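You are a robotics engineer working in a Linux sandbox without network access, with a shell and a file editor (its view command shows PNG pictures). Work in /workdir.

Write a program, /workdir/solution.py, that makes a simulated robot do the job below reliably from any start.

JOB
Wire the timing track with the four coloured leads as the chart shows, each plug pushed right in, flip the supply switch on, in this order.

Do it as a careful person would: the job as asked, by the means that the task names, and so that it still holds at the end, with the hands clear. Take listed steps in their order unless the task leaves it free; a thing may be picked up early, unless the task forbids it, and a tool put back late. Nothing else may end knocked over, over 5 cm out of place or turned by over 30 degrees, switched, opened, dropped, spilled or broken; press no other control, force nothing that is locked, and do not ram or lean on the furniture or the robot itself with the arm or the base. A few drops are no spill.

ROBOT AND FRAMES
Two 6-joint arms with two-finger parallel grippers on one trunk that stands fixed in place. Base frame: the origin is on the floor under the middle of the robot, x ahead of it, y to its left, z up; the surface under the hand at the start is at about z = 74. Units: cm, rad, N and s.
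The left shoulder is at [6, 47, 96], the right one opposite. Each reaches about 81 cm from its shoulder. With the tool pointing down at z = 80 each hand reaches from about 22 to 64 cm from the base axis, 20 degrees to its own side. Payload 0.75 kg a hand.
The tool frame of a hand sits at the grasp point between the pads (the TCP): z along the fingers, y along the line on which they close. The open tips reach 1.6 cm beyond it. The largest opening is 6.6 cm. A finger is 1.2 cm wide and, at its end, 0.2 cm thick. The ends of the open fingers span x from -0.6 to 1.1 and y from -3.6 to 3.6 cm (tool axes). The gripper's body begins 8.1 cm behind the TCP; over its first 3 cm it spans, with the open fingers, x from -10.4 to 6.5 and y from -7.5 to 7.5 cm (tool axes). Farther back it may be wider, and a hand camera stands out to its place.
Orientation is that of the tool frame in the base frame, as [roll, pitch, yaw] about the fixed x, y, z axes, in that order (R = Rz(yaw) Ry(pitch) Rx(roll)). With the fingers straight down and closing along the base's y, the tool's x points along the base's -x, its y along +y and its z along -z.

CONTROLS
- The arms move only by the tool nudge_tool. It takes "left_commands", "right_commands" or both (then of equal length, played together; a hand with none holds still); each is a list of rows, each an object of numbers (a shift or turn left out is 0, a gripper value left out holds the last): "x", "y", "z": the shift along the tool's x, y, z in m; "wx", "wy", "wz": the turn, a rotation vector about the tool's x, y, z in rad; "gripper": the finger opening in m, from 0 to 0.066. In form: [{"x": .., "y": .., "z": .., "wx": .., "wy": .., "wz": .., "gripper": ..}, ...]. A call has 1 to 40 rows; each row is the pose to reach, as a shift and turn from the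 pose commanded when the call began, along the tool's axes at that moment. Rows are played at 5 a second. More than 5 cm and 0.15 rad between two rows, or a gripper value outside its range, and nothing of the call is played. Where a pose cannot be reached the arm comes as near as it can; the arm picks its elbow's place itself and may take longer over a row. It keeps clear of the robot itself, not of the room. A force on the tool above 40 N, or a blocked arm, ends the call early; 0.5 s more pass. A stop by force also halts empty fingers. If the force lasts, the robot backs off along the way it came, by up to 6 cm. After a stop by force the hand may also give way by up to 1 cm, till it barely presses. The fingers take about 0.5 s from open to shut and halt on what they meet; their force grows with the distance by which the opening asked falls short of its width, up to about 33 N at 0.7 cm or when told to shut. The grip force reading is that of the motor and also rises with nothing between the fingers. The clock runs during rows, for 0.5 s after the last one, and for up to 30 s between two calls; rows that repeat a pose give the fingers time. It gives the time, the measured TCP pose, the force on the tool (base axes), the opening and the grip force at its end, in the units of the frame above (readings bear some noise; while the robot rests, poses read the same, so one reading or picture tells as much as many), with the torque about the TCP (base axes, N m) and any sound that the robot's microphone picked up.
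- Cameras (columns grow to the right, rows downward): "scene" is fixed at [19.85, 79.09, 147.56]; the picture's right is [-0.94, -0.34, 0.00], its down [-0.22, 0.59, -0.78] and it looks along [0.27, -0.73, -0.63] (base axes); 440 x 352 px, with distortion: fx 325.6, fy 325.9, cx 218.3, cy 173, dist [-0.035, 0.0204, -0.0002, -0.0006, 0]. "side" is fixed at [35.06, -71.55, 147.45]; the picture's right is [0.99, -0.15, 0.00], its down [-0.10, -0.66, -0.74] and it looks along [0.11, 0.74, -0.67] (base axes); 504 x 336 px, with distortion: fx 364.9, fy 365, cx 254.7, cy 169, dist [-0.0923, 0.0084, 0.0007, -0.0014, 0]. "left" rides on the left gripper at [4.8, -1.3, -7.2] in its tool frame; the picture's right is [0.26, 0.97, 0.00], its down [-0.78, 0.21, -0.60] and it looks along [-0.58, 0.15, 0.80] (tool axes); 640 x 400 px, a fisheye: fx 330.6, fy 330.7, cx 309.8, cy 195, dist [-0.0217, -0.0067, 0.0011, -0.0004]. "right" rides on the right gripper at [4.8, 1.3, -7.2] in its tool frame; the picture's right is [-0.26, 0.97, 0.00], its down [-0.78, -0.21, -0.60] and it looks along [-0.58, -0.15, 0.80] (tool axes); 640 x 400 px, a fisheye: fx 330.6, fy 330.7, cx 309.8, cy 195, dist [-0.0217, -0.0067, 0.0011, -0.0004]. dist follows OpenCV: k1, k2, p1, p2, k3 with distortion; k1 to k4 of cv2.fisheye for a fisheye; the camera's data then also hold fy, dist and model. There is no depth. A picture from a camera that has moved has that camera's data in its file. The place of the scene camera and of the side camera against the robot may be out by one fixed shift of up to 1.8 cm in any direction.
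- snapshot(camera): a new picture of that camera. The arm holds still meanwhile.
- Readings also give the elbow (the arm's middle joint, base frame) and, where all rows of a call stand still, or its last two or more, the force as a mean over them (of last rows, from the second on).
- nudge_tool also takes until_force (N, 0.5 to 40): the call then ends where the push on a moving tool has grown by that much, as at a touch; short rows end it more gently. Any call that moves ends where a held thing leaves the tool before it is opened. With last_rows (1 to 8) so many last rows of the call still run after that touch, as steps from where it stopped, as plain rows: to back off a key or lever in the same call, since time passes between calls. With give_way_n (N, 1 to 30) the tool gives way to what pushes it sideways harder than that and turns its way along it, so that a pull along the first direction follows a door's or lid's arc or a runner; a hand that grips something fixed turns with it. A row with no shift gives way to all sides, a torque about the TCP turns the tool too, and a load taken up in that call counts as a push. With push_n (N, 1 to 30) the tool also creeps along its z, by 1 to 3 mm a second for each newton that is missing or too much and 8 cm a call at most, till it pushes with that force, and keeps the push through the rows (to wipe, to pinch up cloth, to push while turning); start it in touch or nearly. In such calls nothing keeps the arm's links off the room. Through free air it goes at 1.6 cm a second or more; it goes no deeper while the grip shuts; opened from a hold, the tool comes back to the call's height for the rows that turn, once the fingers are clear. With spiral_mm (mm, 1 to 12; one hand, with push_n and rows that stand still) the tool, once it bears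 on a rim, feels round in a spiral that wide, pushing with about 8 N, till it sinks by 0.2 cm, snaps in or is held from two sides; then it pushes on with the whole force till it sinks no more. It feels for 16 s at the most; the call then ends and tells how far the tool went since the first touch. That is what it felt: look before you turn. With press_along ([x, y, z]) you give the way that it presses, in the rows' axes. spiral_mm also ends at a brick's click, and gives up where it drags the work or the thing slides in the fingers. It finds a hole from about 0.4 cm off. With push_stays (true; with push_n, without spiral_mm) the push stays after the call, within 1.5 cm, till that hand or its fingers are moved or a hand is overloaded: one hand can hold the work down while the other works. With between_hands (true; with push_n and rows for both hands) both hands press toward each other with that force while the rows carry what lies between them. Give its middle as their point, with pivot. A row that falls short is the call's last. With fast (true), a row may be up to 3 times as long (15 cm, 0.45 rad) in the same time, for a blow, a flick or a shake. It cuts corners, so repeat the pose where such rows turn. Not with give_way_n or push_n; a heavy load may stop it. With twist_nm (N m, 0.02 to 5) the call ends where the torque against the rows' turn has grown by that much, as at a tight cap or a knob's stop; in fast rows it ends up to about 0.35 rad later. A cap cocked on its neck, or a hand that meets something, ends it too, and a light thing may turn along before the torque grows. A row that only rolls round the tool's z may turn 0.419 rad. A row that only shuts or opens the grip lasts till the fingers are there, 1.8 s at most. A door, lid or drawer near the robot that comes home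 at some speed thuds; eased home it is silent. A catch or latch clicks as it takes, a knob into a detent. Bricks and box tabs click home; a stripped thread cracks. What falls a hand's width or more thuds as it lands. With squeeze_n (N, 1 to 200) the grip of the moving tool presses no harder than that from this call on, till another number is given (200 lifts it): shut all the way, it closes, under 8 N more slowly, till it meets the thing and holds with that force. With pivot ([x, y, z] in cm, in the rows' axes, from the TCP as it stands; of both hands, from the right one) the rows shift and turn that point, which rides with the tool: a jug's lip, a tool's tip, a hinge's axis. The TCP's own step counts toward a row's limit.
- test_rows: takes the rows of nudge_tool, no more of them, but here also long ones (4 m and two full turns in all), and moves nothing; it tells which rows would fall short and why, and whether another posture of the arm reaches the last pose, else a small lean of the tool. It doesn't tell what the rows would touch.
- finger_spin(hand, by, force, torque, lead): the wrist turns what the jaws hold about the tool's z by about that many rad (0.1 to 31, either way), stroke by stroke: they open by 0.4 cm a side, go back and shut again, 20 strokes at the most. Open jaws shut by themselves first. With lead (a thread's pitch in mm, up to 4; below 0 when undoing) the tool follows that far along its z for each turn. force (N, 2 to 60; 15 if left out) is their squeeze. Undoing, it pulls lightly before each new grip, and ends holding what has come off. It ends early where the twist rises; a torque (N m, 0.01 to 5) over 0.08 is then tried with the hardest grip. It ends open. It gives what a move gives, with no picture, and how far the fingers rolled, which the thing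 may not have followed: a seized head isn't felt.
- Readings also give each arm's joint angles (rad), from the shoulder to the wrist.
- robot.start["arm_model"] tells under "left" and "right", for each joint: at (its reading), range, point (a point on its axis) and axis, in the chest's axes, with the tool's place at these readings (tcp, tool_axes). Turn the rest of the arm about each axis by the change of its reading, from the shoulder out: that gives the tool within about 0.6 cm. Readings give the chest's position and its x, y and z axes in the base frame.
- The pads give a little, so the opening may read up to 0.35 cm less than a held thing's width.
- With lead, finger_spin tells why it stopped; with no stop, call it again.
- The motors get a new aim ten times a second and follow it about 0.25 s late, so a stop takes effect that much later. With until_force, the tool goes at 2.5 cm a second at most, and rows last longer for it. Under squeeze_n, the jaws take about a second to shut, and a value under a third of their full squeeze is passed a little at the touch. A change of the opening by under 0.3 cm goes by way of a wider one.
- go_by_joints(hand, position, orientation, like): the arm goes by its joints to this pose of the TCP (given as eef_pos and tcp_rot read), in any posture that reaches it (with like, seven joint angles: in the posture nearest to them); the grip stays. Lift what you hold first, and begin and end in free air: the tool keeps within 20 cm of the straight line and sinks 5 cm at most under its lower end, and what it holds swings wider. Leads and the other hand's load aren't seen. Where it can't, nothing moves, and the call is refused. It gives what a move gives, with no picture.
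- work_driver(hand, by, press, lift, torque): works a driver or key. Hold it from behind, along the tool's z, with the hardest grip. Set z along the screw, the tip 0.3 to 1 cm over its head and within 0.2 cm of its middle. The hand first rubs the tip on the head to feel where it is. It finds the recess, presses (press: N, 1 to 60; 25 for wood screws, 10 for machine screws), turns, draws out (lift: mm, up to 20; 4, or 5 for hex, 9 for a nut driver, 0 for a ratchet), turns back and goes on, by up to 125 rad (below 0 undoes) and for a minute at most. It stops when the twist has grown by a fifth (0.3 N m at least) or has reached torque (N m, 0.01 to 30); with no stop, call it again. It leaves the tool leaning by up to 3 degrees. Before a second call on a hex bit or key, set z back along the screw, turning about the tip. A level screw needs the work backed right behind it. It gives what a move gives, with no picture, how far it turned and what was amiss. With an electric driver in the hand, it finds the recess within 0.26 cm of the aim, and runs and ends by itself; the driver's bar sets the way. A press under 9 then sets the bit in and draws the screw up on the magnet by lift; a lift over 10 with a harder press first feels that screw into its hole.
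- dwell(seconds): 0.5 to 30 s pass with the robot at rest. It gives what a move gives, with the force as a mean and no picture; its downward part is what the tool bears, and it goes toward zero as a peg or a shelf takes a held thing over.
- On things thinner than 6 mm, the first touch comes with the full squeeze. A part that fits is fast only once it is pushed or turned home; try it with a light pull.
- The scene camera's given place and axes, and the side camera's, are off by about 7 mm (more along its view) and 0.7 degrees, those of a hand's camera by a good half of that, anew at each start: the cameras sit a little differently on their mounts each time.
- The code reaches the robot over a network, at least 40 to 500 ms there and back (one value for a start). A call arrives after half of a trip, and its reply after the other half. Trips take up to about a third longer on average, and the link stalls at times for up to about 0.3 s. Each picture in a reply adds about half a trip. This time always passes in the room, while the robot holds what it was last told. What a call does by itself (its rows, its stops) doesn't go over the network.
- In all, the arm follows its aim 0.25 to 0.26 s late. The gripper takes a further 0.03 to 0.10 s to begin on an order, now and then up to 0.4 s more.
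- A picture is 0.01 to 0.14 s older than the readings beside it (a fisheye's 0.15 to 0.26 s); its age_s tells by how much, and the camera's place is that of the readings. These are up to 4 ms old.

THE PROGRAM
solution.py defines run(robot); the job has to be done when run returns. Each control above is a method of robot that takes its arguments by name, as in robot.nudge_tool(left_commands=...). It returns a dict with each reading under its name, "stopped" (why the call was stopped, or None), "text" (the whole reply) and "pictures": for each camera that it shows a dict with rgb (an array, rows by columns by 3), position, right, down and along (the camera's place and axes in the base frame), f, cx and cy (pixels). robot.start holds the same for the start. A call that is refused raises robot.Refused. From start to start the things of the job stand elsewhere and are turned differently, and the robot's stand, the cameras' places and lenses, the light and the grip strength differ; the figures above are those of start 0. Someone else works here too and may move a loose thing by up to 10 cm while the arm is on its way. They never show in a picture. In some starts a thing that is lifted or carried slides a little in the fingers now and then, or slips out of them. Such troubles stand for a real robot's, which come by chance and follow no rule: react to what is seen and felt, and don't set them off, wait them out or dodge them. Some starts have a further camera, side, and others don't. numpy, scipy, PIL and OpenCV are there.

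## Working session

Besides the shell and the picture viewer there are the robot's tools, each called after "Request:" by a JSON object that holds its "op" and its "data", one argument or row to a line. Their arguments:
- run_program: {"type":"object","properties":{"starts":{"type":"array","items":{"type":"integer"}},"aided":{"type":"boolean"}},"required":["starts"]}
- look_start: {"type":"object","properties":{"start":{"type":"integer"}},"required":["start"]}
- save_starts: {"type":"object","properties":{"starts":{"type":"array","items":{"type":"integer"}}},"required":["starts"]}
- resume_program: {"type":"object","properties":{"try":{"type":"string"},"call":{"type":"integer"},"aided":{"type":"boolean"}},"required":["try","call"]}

Start 0 reads:
t: 0.0
left_eef_pos: [25.86, 13.11, 110.44]
left_tcp_rot: [3.124, -0.008, 3.136]
left_contact_force: [-1.3, 0.2, -0.3]
left_wrist_torque: [-0.02, 0.01, -0.02]
left_gripper_width: 6.58
left_finger_force: 0.0
left_joint angles: [1.042, 0.143, 0.0, 1.241, 0.0, 1.777, 1.035]
left_elbow: [11.32, 38.11, 124.56]
right_eef_pos: [31.59, -15.87, 108.03]
right_tcp_rot: [-3.126, -0.014, -3.138]
right_contact_force: [-0.1, 0.4, 0.1]
right_wrist_torque: [-0.05, 0.0, 0.02]
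right_gripper_width: 6.6
right_finger_force: 0.0
right_joint angles: [0.881, 0.168, 0.0, 1.288, 0.002, 1.705, 0.878]
right_elbow: [13.2, -38.36, 124.48]
chest position: [-0.01, 0.0, 96.0]
chest axes: [[1.0, 0.0, 0.0], [0.0, 1.0, 0.0], [0.0, 0.0, 1.0]]
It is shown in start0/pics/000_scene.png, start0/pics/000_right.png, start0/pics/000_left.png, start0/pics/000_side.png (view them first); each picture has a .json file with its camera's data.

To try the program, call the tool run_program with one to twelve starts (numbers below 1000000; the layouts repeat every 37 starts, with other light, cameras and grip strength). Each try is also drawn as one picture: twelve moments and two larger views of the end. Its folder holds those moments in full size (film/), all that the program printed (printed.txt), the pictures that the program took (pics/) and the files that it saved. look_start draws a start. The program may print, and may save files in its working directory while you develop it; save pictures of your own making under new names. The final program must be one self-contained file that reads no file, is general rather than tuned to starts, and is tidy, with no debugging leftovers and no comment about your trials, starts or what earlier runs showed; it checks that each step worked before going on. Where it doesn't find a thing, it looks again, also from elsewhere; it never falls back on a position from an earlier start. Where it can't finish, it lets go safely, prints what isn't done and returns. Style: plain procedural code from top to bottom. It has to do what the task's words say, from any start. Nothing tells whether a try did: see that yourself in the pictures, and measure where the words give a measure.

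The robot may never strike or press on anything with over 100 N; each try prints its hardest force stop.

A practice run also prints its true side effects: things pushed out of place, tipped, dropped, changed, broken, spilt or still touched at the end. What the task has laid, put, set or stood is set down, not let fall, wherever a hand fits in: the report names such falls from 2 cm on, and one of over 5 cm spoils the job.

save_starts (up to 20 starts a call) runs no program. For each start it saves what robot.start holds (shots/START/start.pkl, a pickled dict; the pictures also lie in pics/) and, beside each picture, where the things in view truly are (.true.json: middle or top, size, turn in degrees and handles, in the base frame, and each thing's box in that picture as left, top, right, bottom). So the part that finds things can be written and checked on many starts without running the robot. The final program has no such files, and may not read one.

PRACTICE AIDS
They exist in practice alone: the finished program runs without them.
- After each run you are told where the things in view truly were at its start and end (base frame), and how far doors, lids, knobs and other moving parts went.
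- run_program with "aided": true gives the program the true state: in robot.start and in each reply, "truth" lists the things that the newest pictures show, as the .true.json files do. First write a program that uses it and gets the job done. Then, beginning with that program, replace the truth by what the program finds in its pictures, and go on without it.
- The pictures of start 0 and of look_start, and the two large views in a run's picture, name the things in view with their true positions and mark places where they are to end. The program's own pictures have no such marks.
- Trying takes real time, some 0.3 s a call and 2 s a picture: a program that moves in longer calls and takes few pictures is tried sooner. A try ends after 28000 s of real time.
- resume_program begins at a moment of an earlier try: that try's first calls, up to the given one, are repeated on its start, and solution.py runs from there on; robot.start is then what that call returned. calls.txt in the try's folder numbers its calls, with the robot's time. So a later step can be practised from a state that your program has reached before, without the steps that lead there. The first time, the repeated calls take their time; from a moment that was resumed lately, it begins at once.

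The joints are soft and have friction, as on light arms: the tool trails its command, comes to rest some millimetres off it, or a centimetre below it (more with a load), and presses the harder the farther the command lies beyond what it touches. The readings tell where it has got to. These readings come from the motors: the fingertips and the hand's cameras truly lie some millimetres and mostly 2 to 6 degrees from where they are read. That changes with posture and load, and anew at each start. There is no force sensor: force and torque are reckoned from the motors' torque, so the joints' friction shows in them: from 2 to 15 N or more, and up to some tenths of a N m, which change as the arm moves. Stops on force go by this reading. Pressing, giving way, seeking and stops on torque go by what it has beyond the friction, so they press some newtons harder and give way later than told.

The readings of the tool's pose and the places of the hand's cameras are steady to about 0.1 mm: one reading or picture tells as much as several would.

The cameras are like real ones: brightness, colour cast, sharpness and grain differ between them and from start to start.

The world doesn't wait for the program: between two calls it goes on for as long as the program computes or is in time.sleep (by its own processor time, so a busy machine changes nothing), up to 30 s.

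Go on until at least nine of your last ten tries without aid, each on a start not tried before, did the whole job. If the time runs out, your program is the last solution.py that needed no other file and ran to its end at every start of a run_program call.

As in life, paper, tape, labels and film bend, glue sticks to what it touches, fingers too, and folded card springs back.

```bash
cd /workdir; ls -laR . | head -50; nproc; free -g; python3 -V; cat start0/pics/*.json
```

```text
.:
total 16
drwxr-xr-x  4 agent agent 4096 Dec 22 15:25 .
drwxr-xr-x 22 root  root  4096 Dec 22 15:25 ..
drwxr-xr-x  2 agent agent 4096 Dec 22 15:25 pics
drwxr-xr-x  3 agent agent 4096 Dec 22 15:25 start0

./pics:
total 8
drwxr-xr-x 2 agent agent 4096 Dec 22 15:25 .
drwxr-xr-x 4 agent agent 4096 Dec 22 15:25 ..

./start0:
total 12
drwxr-xr-x 3 agent agent 4096 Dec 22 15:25 .
drwxr-xr-x 4 agent agent 4096 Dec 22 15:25 ..
drwxr-xr-x 2 agent agent 4096 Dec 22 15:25 pics

./start0/pics:
total 1140
drwxr-xr-x 2 agent agent   4096 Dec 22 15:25 .
drwxr-xr-x 3 agent agent   4096 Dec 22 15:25 ..
-rw-r--r-- 1 agent agent    274 Jan  1  1970 000_left.json
-rw-r--r-- 1 agent agent 318543 Jan  1  1970 000_left.png
-rw-r--r-- 1 agent agent    276 Jan  1  1970 000_right.json
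-rw-r--r-- 1 agent agent 339222 Jan  1  1970 000_right.png
-rw-r--r-- 1 agent agent    276 Jan  1  1970 000_scene.json
-rw-r--r-- 1 agent agent 234787 Jan  1  1970 000_scene.png
-rw-r--r-- 1 agent agent    276 Jan  1  1970 000_side.json
-rw-r--r-- 1 agent agent 243471 Jan  1  1970 000_side.png
2
               total        used        free      shared  buff/cache   available
Mem:               3           0           3           0           0           3
Swap:              0           0           0
Python 3.13.15
{"position": [21.05, 11.68, 117.66], "right": [-0.2506, 0.9679, 0.0197], "down": [0.7819, 0.1904, 0.5935], "along": [0.5708, 0.1641, -0.8045], "f": 330.6, "cx": 309.8, "cy": 195.0, "fy": 330.7, "dist": [-0.0217, -0.0067, 0.0011, -0.0004], "model": "fisheye", "age_s": 0.251}{"position": [26.84, -14.44, 115.3], "right": [0.2527, 0.9674, -0.0177], "down": [0.7846, -0.1942, 0.5888], "along": [0.5662, -0.1626, -0.8081], "f": 330.6, "cx": 309.8, "cy": 195.0, "fy": 330.7, "dist": [-0.0217, -0.0067, 0.0011, -0.0004], "model": "fisheye", "age_s": 0.205}{"position": [19.85, 79.09, 147.56], "right": [-0.9389, -0.3442, 0.0], "down": [-0.2153, 0.5875, -0.7801], "along": [0.2685, -0.7324, -0.6257], "f": 325.6, "cx": 218.3, "cy": 173.0, "fy": 325.9, "dist": [-0.035, 0.0204, -0.0002, -0.0006, 0], "model": "radial", "age_s": 0.099}{"position": [35.06, -71.55, 147.45], "right": [0.9891, -0.1474, 0.0], "down": [-0.0986, -0.6615, -0.7434], "along": [0.1096, 0.7353, -0.6689], "f": 364.9, "cx": 254.7, "cy": 169.0, "fy": 365.0, "dist": [-0.0923, 0.0084, 0.0007, -0.0014, 0], "model": "radial", "age_s": 0.079}
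```

View /workdir/start0/pics/000_scene.png

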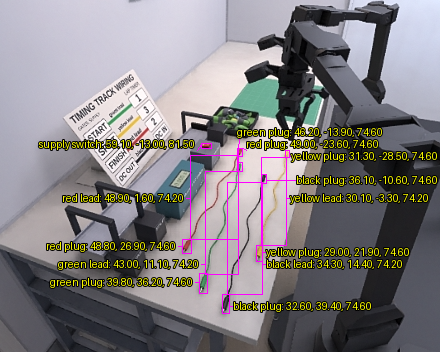

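View /workdir/start0/pics/000_right.png

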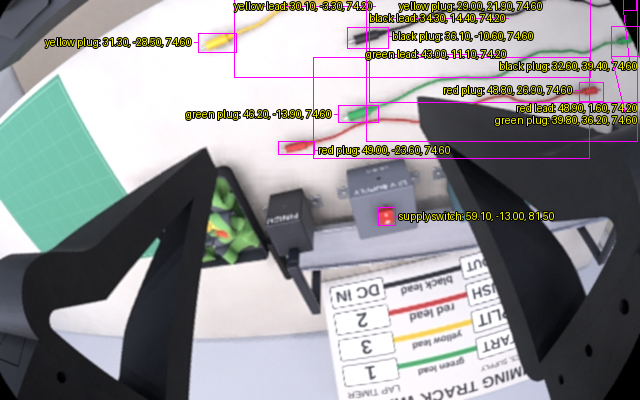

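View /workdir/start0/pics/000_left.png

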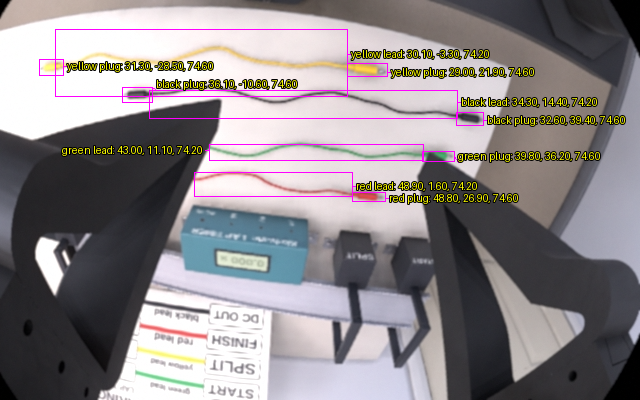

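View /workdir/start0/pics/000_side.png

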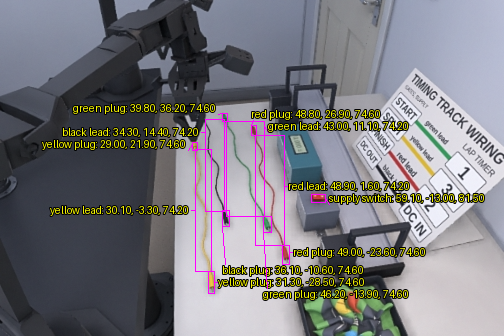

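Request:
{"op": "save_starts", "data": {
  "starts": [0,1,2,3,4,5,6,7,8,9,10,11,12,13,14,15,16,17,18,19]
}}

```text
shots/0: start.pkl, pics/000_scene.true.json, pics/000_right.true.json, pics/000_left.true.json, pics/000_side.true.json
shots/1: start.pkl, pics/000_scene.true.json, pics/000_right.true.json, pics/000_left.true.json, pics/000_side.true.json
shots/2: start.pkl, pics/000_scene.true.json, pics/000_right.true.json, pics/000_left.true.json, pics/000_side.true.json
shots/3: start.pkl, pics/000_scene.true.json, pics/000_right.true.json, pics/000_left.true.json, pics/000_side.true.json
shots/4: start.pkl, pics/000_scene.true.json, pics/000_right.true.json, pics/000_left.true.json, pics/000_side.true.json
shots/5: start.pkl, pics/000_scene.true.json, pics/000_right.true.json, pics/000_left.true.json, pics/000_side.true.json
shots/6: start.pkl, pics/000_scene.true.json, pics/000_right.true.json, pics/000_left.true.json, pics/000_side.true.json
shots/7: start.pkl, pics/000_scene.true.json, pics/000_right.true.json, pics/000_left.true.json, pics/000_side.true.json
shots/8: start.pkl, pics/000_scene.true.json, pics/000_right.true.json, pics/000_left.true.json, pics/000_side.true.json
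shots/9: start.pkl, pics/000_scene.true.json, pics/000_right.true.json, pics/000_left.true.json, pics/000_side.true.json
shots/10: start.pkl, pics/000_scene.true.json, pics/000_right.true.json, pics/000_left.true.json, pics/000_side.true.json
shots/11: start.pkl, pics/000_scene.true.json, pics/000_right.true.json, pics/000_left.true.json, pics/000_side.true.json
shots/12: start.pkl, pics/000_scene.true.json, pics/000_right.true.json, pics/000_left.true.json, pics/000_side.true.json
shots/13: start.pkl, pics/000_scene.true.json, pics/000_right.true.json, pics/000_left.true.json, pics/000_side.true.json
shots/14: start.pkl, pics/000_scene.true.json, pics/000_right.true.json, pics/000_left.true.json, pics/000_side.true.json
shots/15: start.pkl, pics/000_scene.true.json, pics/000_right.true.json, pics/000_left.true.json, pics/000_side.true.json
shots/16: start.pkl, pics/000_scene.true.json, pics/000_right.true.json, pics/000_left.true.json, pics/000_side.true.json
shots/17: start.pkl, pics/000_scene.true.json, pics/000_right.true.json, pics/000_left.true.json, pics/000_side.true.json
shots/18: start.pkl, pics/000_scene.true.json, pics/000_right.true.json, pics/000_left.true.json, pics/000_side.true.json
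shots/19: start.pkl, pics/000_scene.true.json, pics/000_right.true.json, pics/000_left.true.json, pics/000_side.true.json
```

```bash
cd /workdir; ls shots/0 shots/0/pics; cat shots/0/pics/000_scene.true.json; echo; cat shots/0/pics/000_left.true.json; python3 -c "
import pickle
d=pickle.load(open('shots/0/start.pkl','rb'))
for k,v in d.items():
    if k=='pictures':
        for c,p in v.items(): print(c,{a:(b if a!='rgb' else b.shape) for a,b in p.items()})
    else: print(k,v)
"; pip list 2>/dev/null; which gcc g++ cc
```

```text
shots/0:
pics
start.pkl

shots/0/pics:
000_left.json
000_left.png
000_left.true.json
000_right.json
000_right.png
000_right.true.json
000_scene.json
000_scene.png
000_scene.true.json
000_side.json
000_side.png
000_side.true.json
{"time_s": 0.0, "things": [{"name": "yellow lead", "centre": [30.1, -3.3, 74.2], "corners": [[29.1, 19.4, 74.6], [31.2, -25.9, 74.6], [31.2, -25.9, 74.6], [29.1, 19.4, 74.6]], "top_z": 74.6, "box": [261, 157, 286, 245]}, {"name": "yellow plug", "centre": [29.0, 21.9, 74.6], "size": [1.3, 1.3, 5.3], "yaw": 3.0, "tilt": 90, "foot_top_z": [73.8, 75.4], "box": [256, 245, 262, 261]}, {"name": "yellow plug", "centre": [31.3, -28.5, 74.6], "size": [1.3, 1.3, 5.3], "yaw": 3.0, "tilt": 90, "foot_top_z": [73.8, 75.4], "box": [285, 150, 289, 157]}, {"name": "black lead", "centre": [34.3, 14.4, 74.2], "corners": [[32.7, 37.0, 74.6], [35.9, -8.2, 74.6], [35.9, -8.2, 74.6], [32.7, 37.0, 74.6]], "top_z": 74.6, "box": [227, 182, 262, 294]}, {"name": "black plug", "centre": [32.6, 39.4, 74.6], "size": [1.3, 1.3, 4.8], "yaw": 4.0, "tilt": 90, "foot_top_z": [73.8, 75.4], "box": [222, 294, 229, 313]}, {"name": "black plug", "centre": [36.1, -10.6, 74.6], "size": [1.3, 1.3, 4.8], "yaw": 4.0, "tilt": 90, "foot_top_z": [73.8, 75.4], "box":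 [261, 174, 266, 183]}, {"name": "red lead", "centre": [48.9, 1.6, 74.2], "corners": [[48.8, 24.3, 74.6], [49.0, -21.1, 74.6], [49.0, -21.1, 74.6], [48.8, 24.3, 74.6]], "top_z": 74.6, "box": [190, 155, 238, 239]}, {"name": "red plug", "centre": [48.8, 26.9, 74.6], "size": [1.3, 1.3, 5.3], "yaw": 0.0, "tilt": 90, "foot_top_z": [73.8, 75.4], "box": [182, 239, 191, 253]}, {"name": "red plug", "centre": [49.0, -23.6, 74.6], "size": [1.3, 1.3, 5.3], "yaw": 0.0, "tilt": 90, "foot_top_z": [73.8, 75.4], "box": [237, 148, 242, 156]}, {"name": "green lead", "centre": [43.0, 11.1, 74.2], "corners": [[40.1, 33.6, 74.6], [45.9, -11.4, 74.6], [45.9, -11.4, 74.6], [40.1, 33.6, 74.6]], "top_z": 74.6, "box": [205, 171, 238, 274]}, {"name": "green plug", "centre": [39.8, 36.2, 74.6], "size": [1.3, 1.3, 5.3], "yaw": 7.0, "tilt": 90, "foot_top_z": [73.8, 75.4], "box": [199, 273, 207, 293]}, {"name": "green plug", "centre": [46.2, -13.9, 74.6], "size": [1.3, 1.3, 5.3], "yaw": 7.0, "tilt": 90, "foot_top_z": [73.8, 75.4], "box": [237, 162, 242, 171]}, {"name": "supply switch", "centre": [59.1, -13.0, 81.5], "handles": [[59.1, -13.0, 81.9]], "moves": "turns", "axis": [0.0, -1.0, 0.0], "pivot": [59.0, -13.0, 81.2], "now": -12.0, "shut_open": [-12.0, 12.0], "box": [201, 143, 211, 148]}]}
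{"time_s": 0.0, "things": [{"name": "yellow lead", "centre": [30.1, -3.3, 74.2], "corners": [[29.1, 19.4, 74.6], [31.2, -25.9, 74.6], [31.2, -25.9, 74.6], [29.1, 19.4, 74.6]], "top_z": 74.6, "box": [55, 29, 347, 96]}, {"name": "yellow plug", "centre": [29.0, 21.9, 74.6], "size": [1.3, 1.3, 5.3], "yaw": 3.0, "tilt": 90, "foot_top_z": [73.8, 75.4], "box": [347, 63, 387, 76]}, {"name": "yellow plug", "centre": [31.3, -28.5, 74.6], "size": [1.3, 1.3, 5.3], "yaw": 3.0, "tilt": 90, "foot_top_z": [73.8, 75.4], "box": [39, 59, 63, 75]}, {"name": "black lead", "centre": [34.3, 14.4, 74.2], "corners": [[32.7, 37.0, 74.6], [35.9, -8.2, 74.6], [35.9, -8.2, 74.6], [32.7, 37.0, 74.6]], "top_z": 74.6, "box": [149, 90, 457, 118]}, {"name": "black plug", "centre": [32.6, 39.4, 74.6], "size": [1.3, 1.3, 4.8], "yaw": 4.0, "tilt": 90, "foot_top_z": [73.8, 75.4], "box": [456, 112, 483, 125]}, {"name": "black plug", "centre": [36.1, -10.6, 74.6], "size": [1.3, 1.3, 4.8], "yaw": 4.0, "tilt": 90, "foot_top_z": [73.8, 75.4], "box": [122, 87, 152, 102]}, {"name": "red lead", "centre": [48.9, 1.6, 74.2], "corners": [[48.8, 24.3, 74.6], [49.0, -21.1, 74.6], [49.0, -21.1, 74.6], [48.8, 24.3, 74.6]], "top_z": 74.6, "box": [194, 172, 352, 196]}, {"name": "red plug", "centre": [48.8, 26.9, 74.6], "size": [1.3, 1.3, 5.3], "yaw": 0.0, "tilt": 90, "foot_top_z": [73.8, 75.4], "box": [352, 192, 385, 201]}, {"name": "red plug", "centre": [49.0, -23.6, 74.6], "size": [1.3, 1.3, 5.3], "yaw": 0.0, "tilt": 90, "foot_top_z": [73.8, 75.4]}, {"name": "green lead", "centre": [43.0, 11.1, 74.2], "corners": [[40.1, 33.6, 74.6], [45.9, -11.4, 74.6], [45.9, -11.4, 74.6], [40.1, 33.6, 74.6]], "top_z": 74.6, "box": [209, 144, 423, 160]}, {"name": "green plug", "centre": [39.8, 36.2, 74.6], "size": [1.3, 1.3, 5.3], "yaw":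 7.0, "tilt": 90, "foot_top_z": [73.8, 75.4], "box": [422, 151, 454, 161]}, {"name": "green plug", "centre": [46.2, -13.9, 74.6], "size": [1.3, 1.3, 5.3], "yaw": 7.0, "tilt": 90, "foot_top_z": [73.8, 75.4]}, {"name": "supply switch", "centre": [59.1, -13.0, 81.5], "handles": [[59.1, -13.0, 81.9]], "moves": "turns", "axis": [0.0, -1.0, 0.0], "pivot": [59.0, -13.0, 81.2], "now": -12.0, "shut_open": [-12.0, 12.0]}]}stopped None
text t: 0.0
left_eef_pos: [25.86, 13.11, 110.44]
left_tcp_rot: [3.124, -0.008, 3.136]
left_contact_force: [-1.3, 0.2, -0.3]
left_wrist_torque: [-0.02, 0.01, -0.02]
left_gripper_width: 6.58
left_finger_force: 0.0
left_joint angles: [1.042, 0.143, 0.0, 1.241, 0.0, 1.777, 1.035]
left_elbow: [11.32, 38.11, 124.56]
right_eef_pos: [31.59, -15.87, 108.03]
right_tcp_rot: [-3.126, -0.014, -3.138]
right_contact_force: [-0.1, 0.4, 0.1]
right_wrist_torque: [-0.05, 0.0, 0.02]
right_gripper_width: 6.6
right_finger_force: 0.0
right_joint angles: [0.881, 0.168, 0.0, 1.288, 0.002, 1.705, 0.878]
right_elbow: [13.2, -38.36, 124.48]
chest position: [-0.01, 0.0, 96.0]
chest axes: [[1.0, 0.0, 0.0], [0.0, 1.0, 0.0], [0.0, 0.0, 1.0]]
t 0.0
left_eef_pos [25.86, 13.11, 110.44]
left_tcp_rot [3.124, -0.008, 3.136]
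left_contact_force [-1.3, 0.2, -0.3]
left_wrist_torque [-0.02, 0.01, -0.02]
left_gripper_width 6.58
left_finger_force 0.0
left_joint angles [1.042, 0.143, 0.0, 1.241, 0.0, 1.777, 1.035]
left_elbow [11.32, 38.11, 124.56]
right_eef_pos [31.59, -15.87, 108.03]
right_tcp_rot [-3.126, -0.014, -3.138]
right_contact_force [-0.1, 0.4, 0.1]
right_wrist_torque [-0.05, 0.0, 0.02]
right_gripper_width 6.6
right_finger_force 0.0
right_joint angles [0.881, 0.168, 0.0, 1.288, 0.002, 1.705, 0.878]
right_elbow [13.2, -38.36, 124.48]
chest position [-0.01, 0.0, 96.0]
chest axes [[1.0, 0.0, 0.0], [0.0, 1.0, 0.0], [0.0, 0.0, 1.0]]
scene {'position': array([ 19.85,  79.09, 147.56]), 'right': array([-0.9389, -0.3442,  0.    ]), 'down': array([-0.2153,  0.5875, -0.7801]), 'along': array([ 0.2685, -0.7324, -0.6257]), 'f': 325.6, 'cx': 218.3, 'cy': 173.0, 'fy': 325.9, 'dist': array([-0.035 ,  0.0204, -0.0002, -0.0006,  0.    ]), 'model': 'radial', 'age_s': 0.099, 'rgb': (352, 440, 3)}
right {'position': array([ 26.84, -14.44, 115.3 ]), 'right': array([ 0.2527,  0.9674, -0.0177]), 'down': array([ 0.7846, -0.1942,  0.5888]), 'along': array([ 0.5662, -0.1626, -0.8081]), 'f': 330.6, 'cx': 309.8, 'cy': 195.0, 'fy': 330.7, 'dist': array([-0.0217, -0.0067,  0.0011, -0.0004]), 'model': 'fisheye', 'age_s': 0.205, 'rgb': (400, 640, 3)}
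left {'position': array([ 21.05,  11.68, 117.66]), 'right': array([-0.2506,  0.9679,  0.0197]), 'down': array([0.7819, 0.1904, 0.5935]), 'along': array([ 0.5708,  0.1641, -0.8045]), 'f': 330.6, 'cx': 309.8, 'cy': 195.0, 'fy': 330.7, 'dist': array([-0.0217, -0.0067,  0.0011, -0.0004]), 'model': 'fisheye', 'age_s': 0.251, 'rgb': (400, 640, 3)}
side {'position': array([ 35.06, -71.55, 147.45]), 'right': array([ 0.9891, -0.1474,  0.    ]), 'down': array([-0.0986, -0.6615, -0.7434]), 'along': array([ 0.1096,  0.7353, -0.6689]), 'f': 364.9, 'cx': 254.7, 'cy': 169.0, 'fy': 365.0, 'dist': array([-0.0923,  0.0084,  0.0007, -0.0014,  0.    ]), 'model': 'radial', 'age_s': 0.079, 'rgb': (336, 504, 3)}
arm_model {'left': {'at': [1.04126, 0.14347, 0.0, 1.24093, -0.00052, 1.77692, 1.03568], 'range': [[-3.05433, 3.05433], [-1.81514, 1.22173], [0.0, 0.0], [0.03491, 3.10669], [-3.05433, 3.05433], [-1.8326, 2.19911], [-3.05433, 3.05433]], 'point': [[6.0, 47.0, -4.8], [6.0, 47.0, 0.0], [6.0, 47.0, 0.0], [11.15, 38.21, 28.84], [21.07, 21.25, 32.54], [26.04, 12.77, 34.4], [25.94, 12.95, 23.92]], 'axis': [[0.0, 0.0, -1.0], [0.863, 0.5052, 0.0], [0.0, 0.0, 0.0], [0.863, 0.5052, 0.0], [-0.4965, 0.8481, -0.1852], [0.863, 0.5053, 0.0005], [0.0097, -0.0174, 0.9998]], 'slides': [False, False, False, False, False, False, False], 'tcp': [25.85, 13.11, 14.43], 'tool_axes': [[-1.0, 0.0045, 0.0089], [0.0046, 0.9998, 0.0174], [-0.0089, 0.0174, -0.9998]]}, 'right': {'at': [0.88191, 0.16842, 0.0, 1.28858, 0.00175, 1.70554, 0.8772], 'range': [[-3.05433, 3.05433], [-1.81514, 1.22173], [0.0, 0.0], [0.03491, 3.10669], [-3.05433, 3.05433], [-1.8326, 2.19911], [-3.05433, 3.05433]], 'point': [[6.0, -47.0, -4.81], [6.0, -47.0, 0.0], [6.0, -47.0, 0.0], [12.93, -38.59, 28.58], [25.56, -23.25, 30.85], [31.88, -15.58,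 31.99], [31.72, -15.74, 21.51]], 'axis': [[0.0, 0.0, 1.0], [-0.7719, 0.6357, 0.0], [0.0, 0.0, 0.0], [-0.7719, 0.6357, 0.0], [0.6316, 0.7669, 0.1136], [-0.7721, 0.6355, 0.0016], [-0.0145, -0.015, -0.9998]], 'slides': [False, False, False, False, False, False, False], 'tcp': [31.59, -15.88, 12.02], 'tool_axes': [[-0.9999, -0.0041, 0.0138], [-0.0043, 0.9999, -0.015], [-0.0137, -0.015, -0.9998]]}}which: no gcc in (/usr/local/sbin:/usr/local/bin:/usr/sbin:/usr/bin:/sbin:/bin)
which: no g++ in (/usr/local/sbin:/usr/local/bin:/usr/sbin:/usr/bin:/sbin:/bin)
which: no cc in (/usr/local/sbin:/usr/local/bin:/usr/sbin:/usr/bin:/sbin:/bin)
```

Request:
{"op": "save_starts", "data": {
  "starts": [20,21,22,23,24,25,26,27,28,29,30,31,32,33,34,35,36]
}}

```text
shots/20: start.pkl, pics/000_scene.true.json, pics/000_right.true.json, pics/000_left.true.json, pics/000_side.true.json
shots/21: start.pkl, pics/000_scene.true.json, pics/000_right.true.json, pics/000_left.true.json, pics/000_side.true.json
shots/22: start.pkl, pics/000_scene.true.json, pics/000_right.true.json, pics/000_left.true.json, pics/000_side.true.json
shots/23: start.pkl, pics/000_scene.true.json, pics/000_right.true.json, pics/000_left.true.json, pics/000_side.true.json
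shots/24: start.pkl, pics/000_scene.true.json, pics/000_right.true.json, pics/000_left.true.json, pics/000_side.true.json
shots/25: start.pkl, pics/000_scene.true.json, pics/000_right.true.json, pics/000_left.true.json, pics/000_side.true.json
shots/26: start.pkl, pics/000_scene.true.json, pics/000_right.true.json, pics/000_left.true.json, pics/000_side.true.json
shots/27: start.pkl, pics/000_scene.true.json, pics/000_right.true.json, pics/000_left.true.json, pics/000_side.true.json
shots/28: start.pkl, pics/000_scene.true.json, pics/000_right.true.json, pics/000_left.true.json, pics/000_side.true.json
shots/29: start.pkl, pics/000_scene.true.json, pics/000_right.true.json, pics/000_left.true.json, pics/000_side.true.json
shots/30: start.pkl, pics/000_scene.true.json, pics/000_right.true.json, pics/000_left.true.json, pics/000_side.true.json
shots/31: start.pkl, pics/000_scene.true.json, pics/000_right.true.json, pics/000_left.true.json, pics/000_side.true.json
shots/32: start.pkl, pics/000_scene.true.json, pics/000_right.true.json, pics/000_left.true.json, pics/000_side.true.json
shots/33: start.pkl, pics/000_scene.true.json, pics/000_right.true.json, pics/000_left.true.json, pics/000_side.true.json
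shots/34: start.pkl, pics/000_scene.true.json, pics/000_right.true.json, pics/000_left.true.json, pics/000_side.true.json
shots/35: start.pkl, pics/000_scene.true.json, pics/000_right.true.json, pics/000_left.true.json, pics/000_side.true.json
shots/36: start.pkl, pics/000_scene.true.json, pics/000_right.true.json, pics/000_left.true.json, pics/000_side.true.json
```

```bash
cd /workdir; mkdir -p dev view; cat > dev/mont.py <<'E'
import pickle,numpy as np,cv2,sys
def load(s): return pickle.load(open(f'/workdir/shots/{s}/start.pkl','rb'))
def mont(ims,cols,fn,labels=None):
    h=max(i.shape[0] for i in ims); w=max(i.shape[1] for i in ims)
    rows=(len(ims)+cols-1)//cols
    M=np.zeros((rows*h,cols*w,3),np.uint8)
    for k,i in enumerate(ims):
        if i.ndim==2: i=np.dstack([i]*3)
        i=np.ascontiguousarray(i).astype(np.uint8).copy()
        if labels is not None: cv2.putText(i,str(labels[k]),(4,16),0,0.55,(255,0,255),2)
        M[k//cols*h:k//cols*h+i.shape[0],k%cols*w:k%cols*w+i.shape[1]]=i
    cv2.imwrite(fn,M[...,::-1])
E
cd dev; python3 -c "
from mont import *
import cv2,scipy;print(cv2.__version__,scipy.__version__,np.__version__)
for c in ['scene','side']:
  mont([load(s)['pictures'][c]['rgb'] for s in range(12)],4,f'../view/m_{c}.png',range(12))
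mont([load(s)['pictures'][c]['rgb'][::-1,::-1] for s in range(4) for c in ['left','right']],2,f'../view/m_h.png')
print([ 'side' in load(s)['pictures'] for s in range(37)])
"
```

```text
4.12.0 1.16.1 2.3.5
[True, True, True, True, True, True, True, True, True, True, True, True, True, True, True, True, True, True, True, True, True, True, True, True, True, True, True, True, True, True, True, True, True, True, True, True, True]
```

View /workdir/view/m_scene.png

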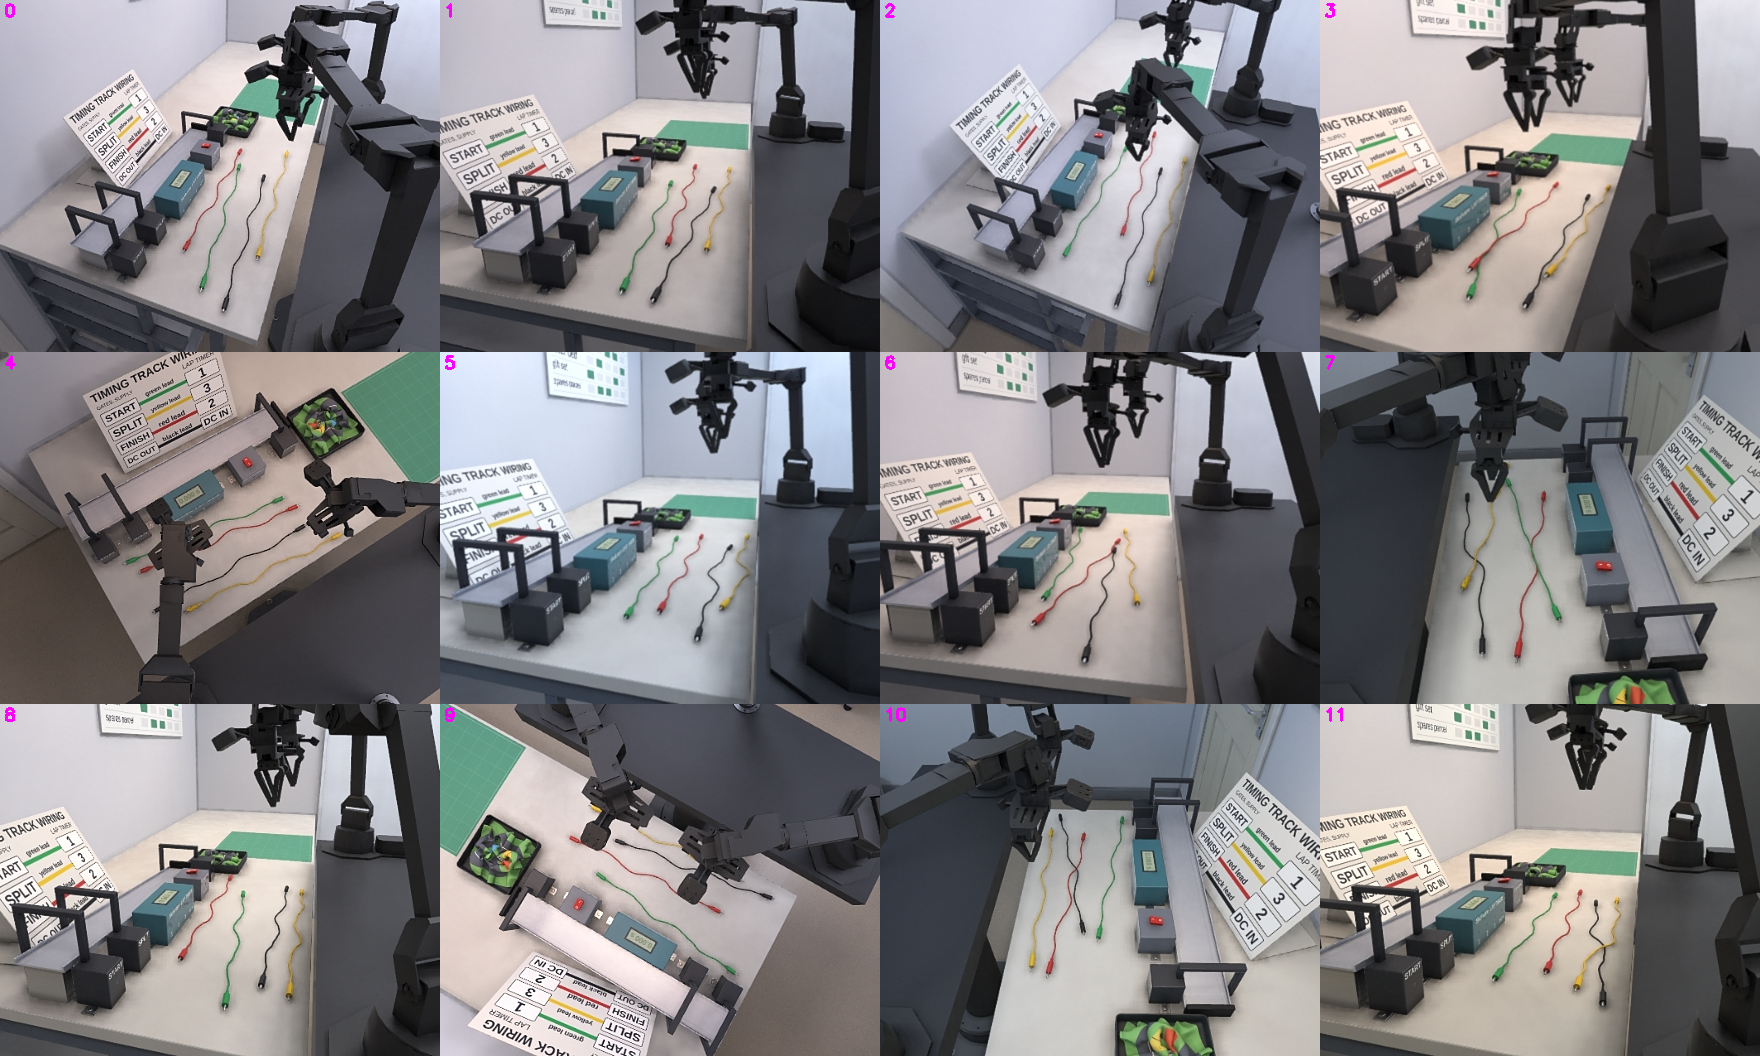

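View /workdir/view/m_h.png

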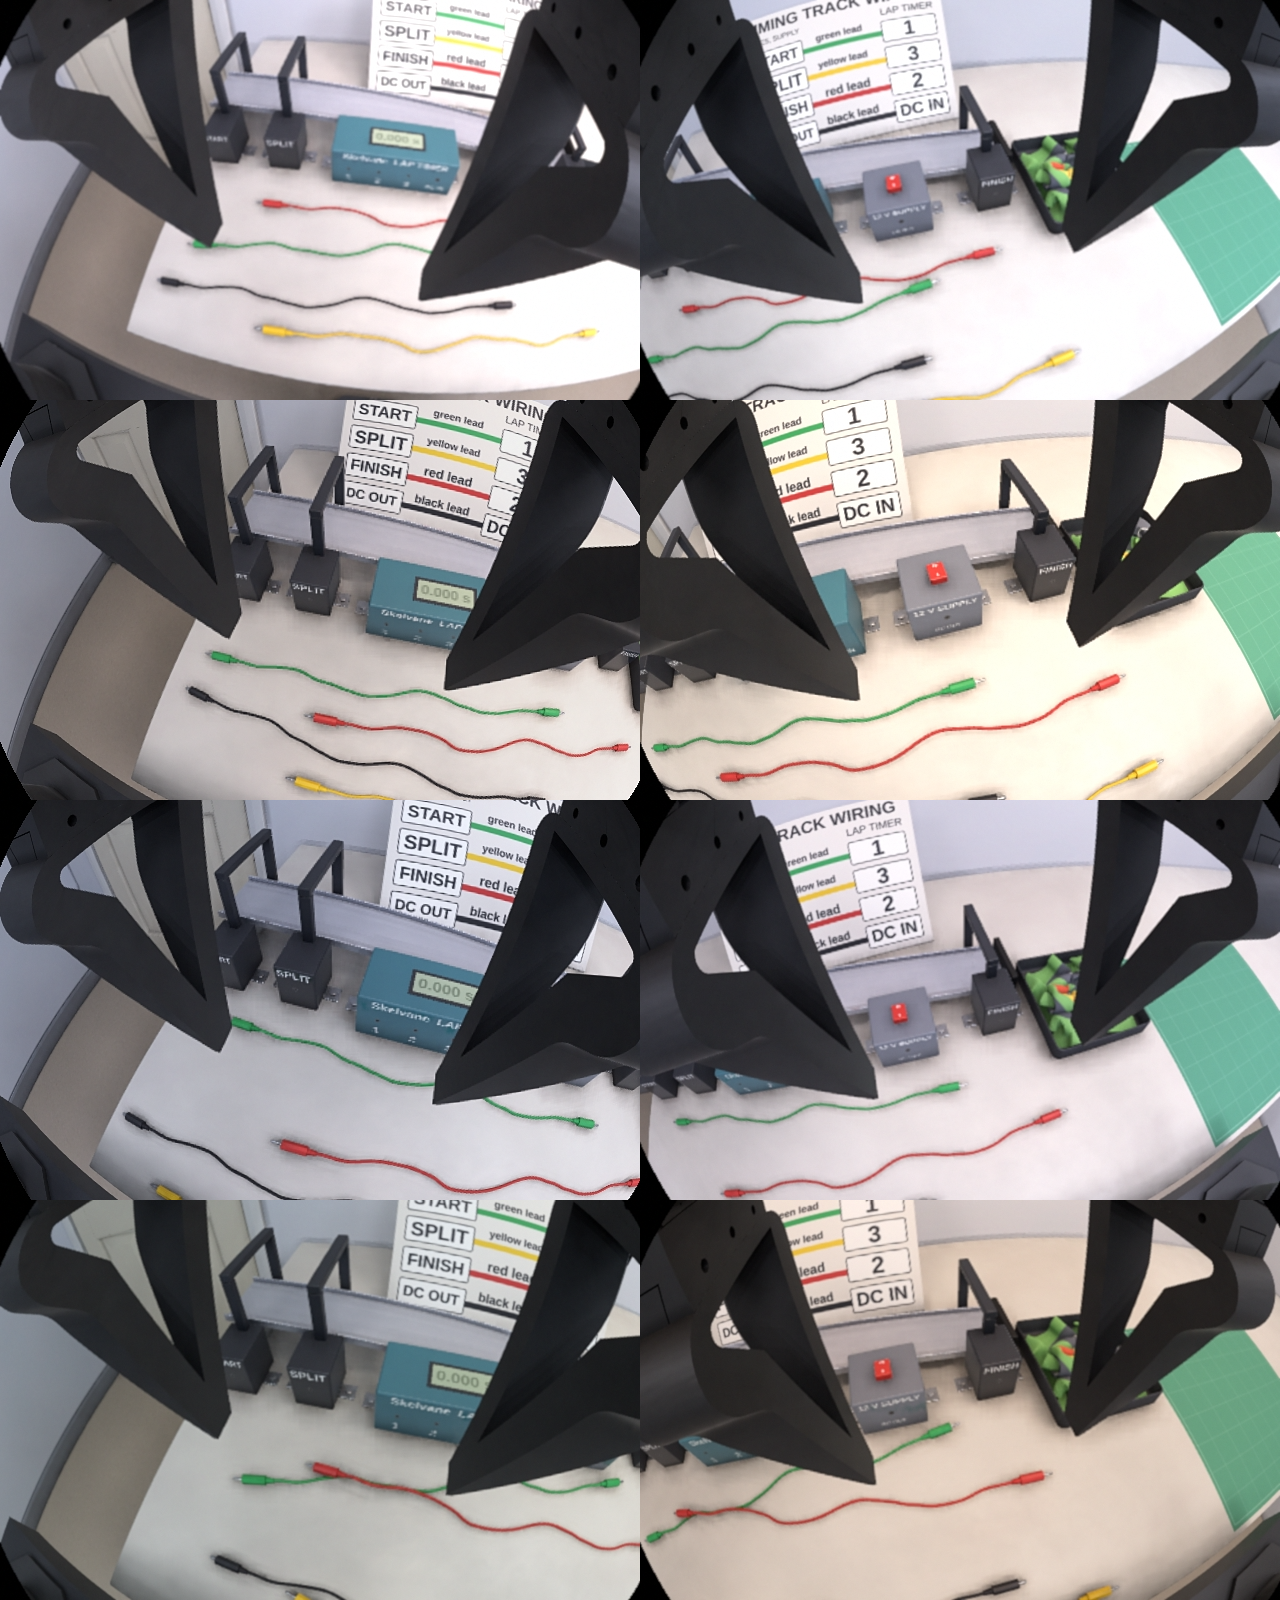

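```bash
cd /workdir/dev; python3 -c "
from mont import *
import json
mont([load(s)['pictures']['scene']['rgb'] for s in range(12,24)],4,f'../view/m_scene2.png',range(12,24))
mont([load(s)['pictures']['scene']['rgb'] for s in range(24,37)],4,f'../view/m_scene3.png',range(24,37))
for s in range(37):
  T={}
  for c in ['scene','side','left','right']:
    for t in json.load(open(f'../shots/{s}/pics/000_{c}.true.json'))['things']:
      T[(t['name'],tuple(t['centre']))]=t
  sw=[t for t in T.values() if 'switch' in t['name']][0]
  o=f\"{s} sw {sw['centre']} {sw['axis'][:2]} \"
  for col in ['green','yellow','red','black']:
    P=sorted([t for t in T.values() if t['name']==col+' plug'],key=lambda t:-t['centre'][1])
    o+=' |'+col[0]+' '+' '.join('(%.0f,%.0f,%d)'%(p['centre'][0],p['centre'][1],p['yaw']) for p in P)
  print(o, set(p['centre'][2] for p in T.values() if 'plug' in p['name']), set(k[0] for k in T if 'plug' not in k[0] and 'lead' not in k[0] and 'switch' not in k[0]) or '')
"
```

```text
0 sw [59.1, -13.0, 81.5] [0.0, -1.0]  |g (40,36,7) (46,-14,7) |y (29,22,3) (31,-28,3) |r (49,27,0) (49,-24,0) |b (33,39,4) (36,-11,4) {74.6} 
1 sw [54.1, -13.0, 81.5] [0.0, -1.0]  |g (41,38,2) (42,-13,2) |y (27,20,-2) (25,-30,-2) |r (36,21,1) (37,-30,1) |b (34,39,-6) (29,-11,-6) {74.6} 
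2 sw [54.1, -13.0, 81.5] [0.0, -1.0]  |g (46,33,-2) (44,-18,-2) |y (22,32,0) (21,-19,0) |r (33,20,3) (36,-30,3) |b (28,40,1) (28,-10,1) {74.6} 
3 sw [54.1, -13.0, 81.5] [0.0, -1.0]  |g (39,30,13) (48,-19,10) |y (27,20,-13) (22,-31,-6) |r (43,22,-48) (39,-28,-3) |b (28,29,-2) (27,-21,-2) {74.6, 74.8} {'playmat'}
4 sw [59.1, -8.0, 81.5] [0.0, -1.0]  |g (53,38,-9) (45,-12,-9) |y (31,30,-6) (26,-20,-6) |r (48,36,-9) (41,-14,-9) |b (36,38,-2) (34,-12,-2) {74.6} 
5 sw [54.1, -13.0, 81.5] [0.0, -1.0]  |g (42,27,2) (44,-23,2) |y (24,19,-15) (21,-31,-7) |r (36,23,0) (36,-27,0) |b (27,31,0) (26,-18,-12) {74.6} 
6 sw [54.1, -23.0, 81.5] [0.0, -1.0]  |g (46,11,-2) (50,-39,7) |y (27,10,8) (34,-40,8) |r (45,21,-11) (36,-28,-11) |b (34,30,2) (36,-20,2) {74.6} 
7 sw [54.1, -13.0, 81.5] [0.0, -1.0]  |g (34,30,10) (44,-19,-166) |y (34,40,-12) (24,-10,-22) |r (44,23,-9) (36,-27,-10) |b (22,23,2) (29,-26,2) {74.6} 
8 sw [54.1, -18.0, 81.5] [0.0, -1.0]  |g (33,29,7) (39,-21,7) |y (22,24,0) (22,-27,0) |r (45,16,1) (46,-34,1) |b (27,22,-1) (26,-28,-1) {74.6} 
9 sw [59.1, -13.0, 81.5] [0.0, -1.0]  |g (54,37,-6) (49,-13,-6) |y (28,25,3) (31,-25,3) |r (40,24,3) (43,-26,3) |b (28,36,9) (36,-13,9) {74.6} 
10 sw [59.1, -13.0, 81.5] [0.0, -1.0]  |g (53,38,-9) (45,-12,-9) |y (29,30,1) (30,-21,1) |r (40,28,-6) (34,-22,-7) |b (31,39,11) (41,-10,12) {74.6} 
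11 sw [54.1, -23.0, 81.5] [0.0, -1.0]  |g (42,16,0) (42,-35,0) |y (27,15,-2) (24,-35,0) |r (34,11,2) (35,-40,2) |b (22,19,5) (29,-30,6) {74.6} 
12 sw [59.1, -13.0, 81.5] [0.0, -1.0]  |g (54,24,-2) (42,-24,-16) |y (32,20,-172) (30,-30,-8) |r (41,21,9) (49,-29,3) |b (34,29,-7) (27,-20,-8) {74.6} 
13 sw [59.1, -13.0, 81.5] [0.0, -1.0]  |g (45,38,6) (51,-13,6) |y (29,34,-2) (27,-17,-2) |r (39,17,-6) (34,-34,-6) |b (39,37,-9) (31,-12,-9) {74.6} 
14 sw [59.1, -8.0, 81.5] [0.0, -1.0]  |g (41,38,11) (51,-11,11) |y (29,27,2) (30,-24,2) |r (50,28,-12) (39,-21,-12) |b (34,39,2) (36,-11,2) {74.6} 
15 sw [54.1, -18.0, 81.5] [0.0, -1.0]  |g (43,21,-7) (37,-29,-10) |y (24,32,-1) (23,-18,-1) |r (34,16,9) (42,-34,2) |b (34,34,-5) (30,-16,-5) {74.6} {'mat tray', 'playmat'}
16 sw [54.1, -13.0, 81.5] [0.0, -1.0]  |g (48,39,-6) (42,-11,-6) |y (24,32,2) (26,-19,2) |r (36,22,4) (40,-28,4) |b (35,40,-10) (27,-10,-10) {74.6} 
17 sw [59.1, -13.0, 81.5] [0.0, -1.0]  |g (43,33,11) (52,-16,10) |y (26,21,8) (33,-29,8) |r (55,38,-11) (46,-11,0) |b (34,32,1) (35,-18,1) {74.6} 
18 sw [54.1, -13.0, 81.5] [0.0, -1.0]  |g (46,37,-5) (46,-13,-9) |y (25,18,2) (27,-33,2) |r (43,23,-4) (41,-27,-2) |b (34,38,3) (36,-12,3) {74.6} 
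19 sw [59.1, -8.0, 81.5] [0.0, -1.0]  |g (45,38,-6) (52,-10,-9) |y (26,27,3) (29,-23,3) |r (56,26,-34) (48,-22,-1) |b (40,42,-5) (36,-8,-5) {74.6} 
20 sw [54.1, -13.0, 81.5] [0.0, -1.0]  |g (49,39,-19) (39,-9,-10) |y (24,24,7) (30,-26,7) |r (44,34,2) (45,-15,-2) |b (44,23,-10) (38,-26,-7) {74.6, 74.7} 
21 sw [59.1, -13.0, 81.5] [0.0, -1.0]  |g (46,24,9) (55,-25,6) |y (29,19,11) (35,-30,4) |r (51,27,10) (50,-23,8) |b (34,27,-7) (27,-22,-8) {74.7, 74.6} 
22 sw [54.1, -18.0, 81.5] [0.0, -1.0]  |g (40,16,-11) (30,-33,-11) |y (22,23,1) (23,-27,2) |r (36,29,-3) (33,-22,-3) |b (32,15,-12) (21,-34,-12) {74.6} 
23 sw [54.1, -23.0, 81.5] [0.0, -1.0]  |g (37,13,7) (44,-37,7) |y (25,6,7) (30,-43,9) |r (48,22,-5) (44,-28,-5) |b (27,19,1) (26,-30,11) {74.6} 
24 sw [59.1, -13.0, 81.5] [0.0, -1.0]  |g (55,32,-11) (45,-18,-11) |y (31,21,4) (35,-30,4) |r (48,22,-2) (48,-28,0) |b (36,38,5) (41,-12,5) {74.6} 
25 sw [59.1, -13.0, 81.5] [0.0, -1.0]  |g (53,40,-1) (54,-11,3) |y (29,21,4) (33,-29,-5) |r (51,21,1) (52,-29,1) |b (36,24,-4) (29,-25,-7) {74.6} 
26 sw [59.1, -8.0, 81.5] [0.0, -1.0]  |g (56,45,-10) (46,-3,-20) |y (30,35,0) (30,-15,0) |r (49,28,-33) (48,-20,-15) |b (42,26,0) (42,-24,0) {74.6} 
27 sw [54.1, -13.0, 81.5] [0.0, -1.0]  |g (50,29,-5) (46,-21,-5) |y (24,36,-2) (22,-14,-2) |r (44,19,-29) (40,-31,3) |b (32,37,7) (41,-11,-3) {74.6} 
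28 sw [54.1, -13.0, 81.5] [0.0, -1.0]  |g (46,30,-7) (40,-20,-7) |y (26,18,14) (38,-31,14) |r (36,21,-10) (26,-29,-9) |b (37,40,5) (41,-10,4) {74.6} 
29 sw [54.1, -13.0, 81.5] [0.0, -1.0]  |g (38,24,2) (43,-25,-2) |y (21,33,1) (22,-18,1) |r (43,33,4) (47,-17,4) |b (44,21,-7) (38,-29,-8) {74.6} 
30 sw [54.1, -13.0, 81.5] [0.0, -1.0]  |g (38,20,3) (39,-30,1) |y (23,34,1) (24,-16,1) |r (34,20,4) (45,-29,8) |b (35,38,-5) (31,-12,-5) {74.6} 
31 sw [54.1, -13.0, 81.5] [0.0, -1.0]  |g (36,34,3) (38,-17,3) |y (22,24,-1) (21,-26,-1) |r (27,22,3) (30,-28,3) |b (32,36,14) (44,-13,14) {74.6} 
32 sw [54.1, -13.0, 81.5] [0.0, -1.0]  |g (40,31,9) (48,-19,9) |y (23,19,-1) (22,-31,-1) |r (34,19,3) (37,-32,3) |b (31,37,6) (31,-12,-15) {74.6} 
33 sw [54.1, -13.0, 81.5] [0.0, -1.0]  |g (48,24,-12) (37,-25,-12) |y (22,33,-1) (21,-17,-1) |r (36,27,-10) (29,-23,-9) |b (35,38,-8) (31,-11,4) {74.6} 
34 sw [54.1, -13.0, 81.5] [0.0, -1.0]  |g (48,37,-1) (47,-14,-1) |y (22,24,2) (24,-27,2) |r (45,23,-1) (44,-28,-1) |b (24,34,4) (28,-16,4) {74.6} 
35 sw [54.1, -13.0, 81.5] [0.0, -1.0]  |g (46,34,-3) (43,-16,-3) |y (23,25,0) (23,-26,0) |r (43,23,-7) (37,-27,-7) |b (26,32,5) (30,-18,5) {74.6} 
36 sw [54.1, -13.0, 81.5] [0.0, -1.0]  |g (48,32,-6) (37,-16,-8) |y (20,21,2) (22,-29,2) |r (34,27,-5) (29,-23,-5) |b (41,18,151) (36,-31,173) {74.6} 
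```

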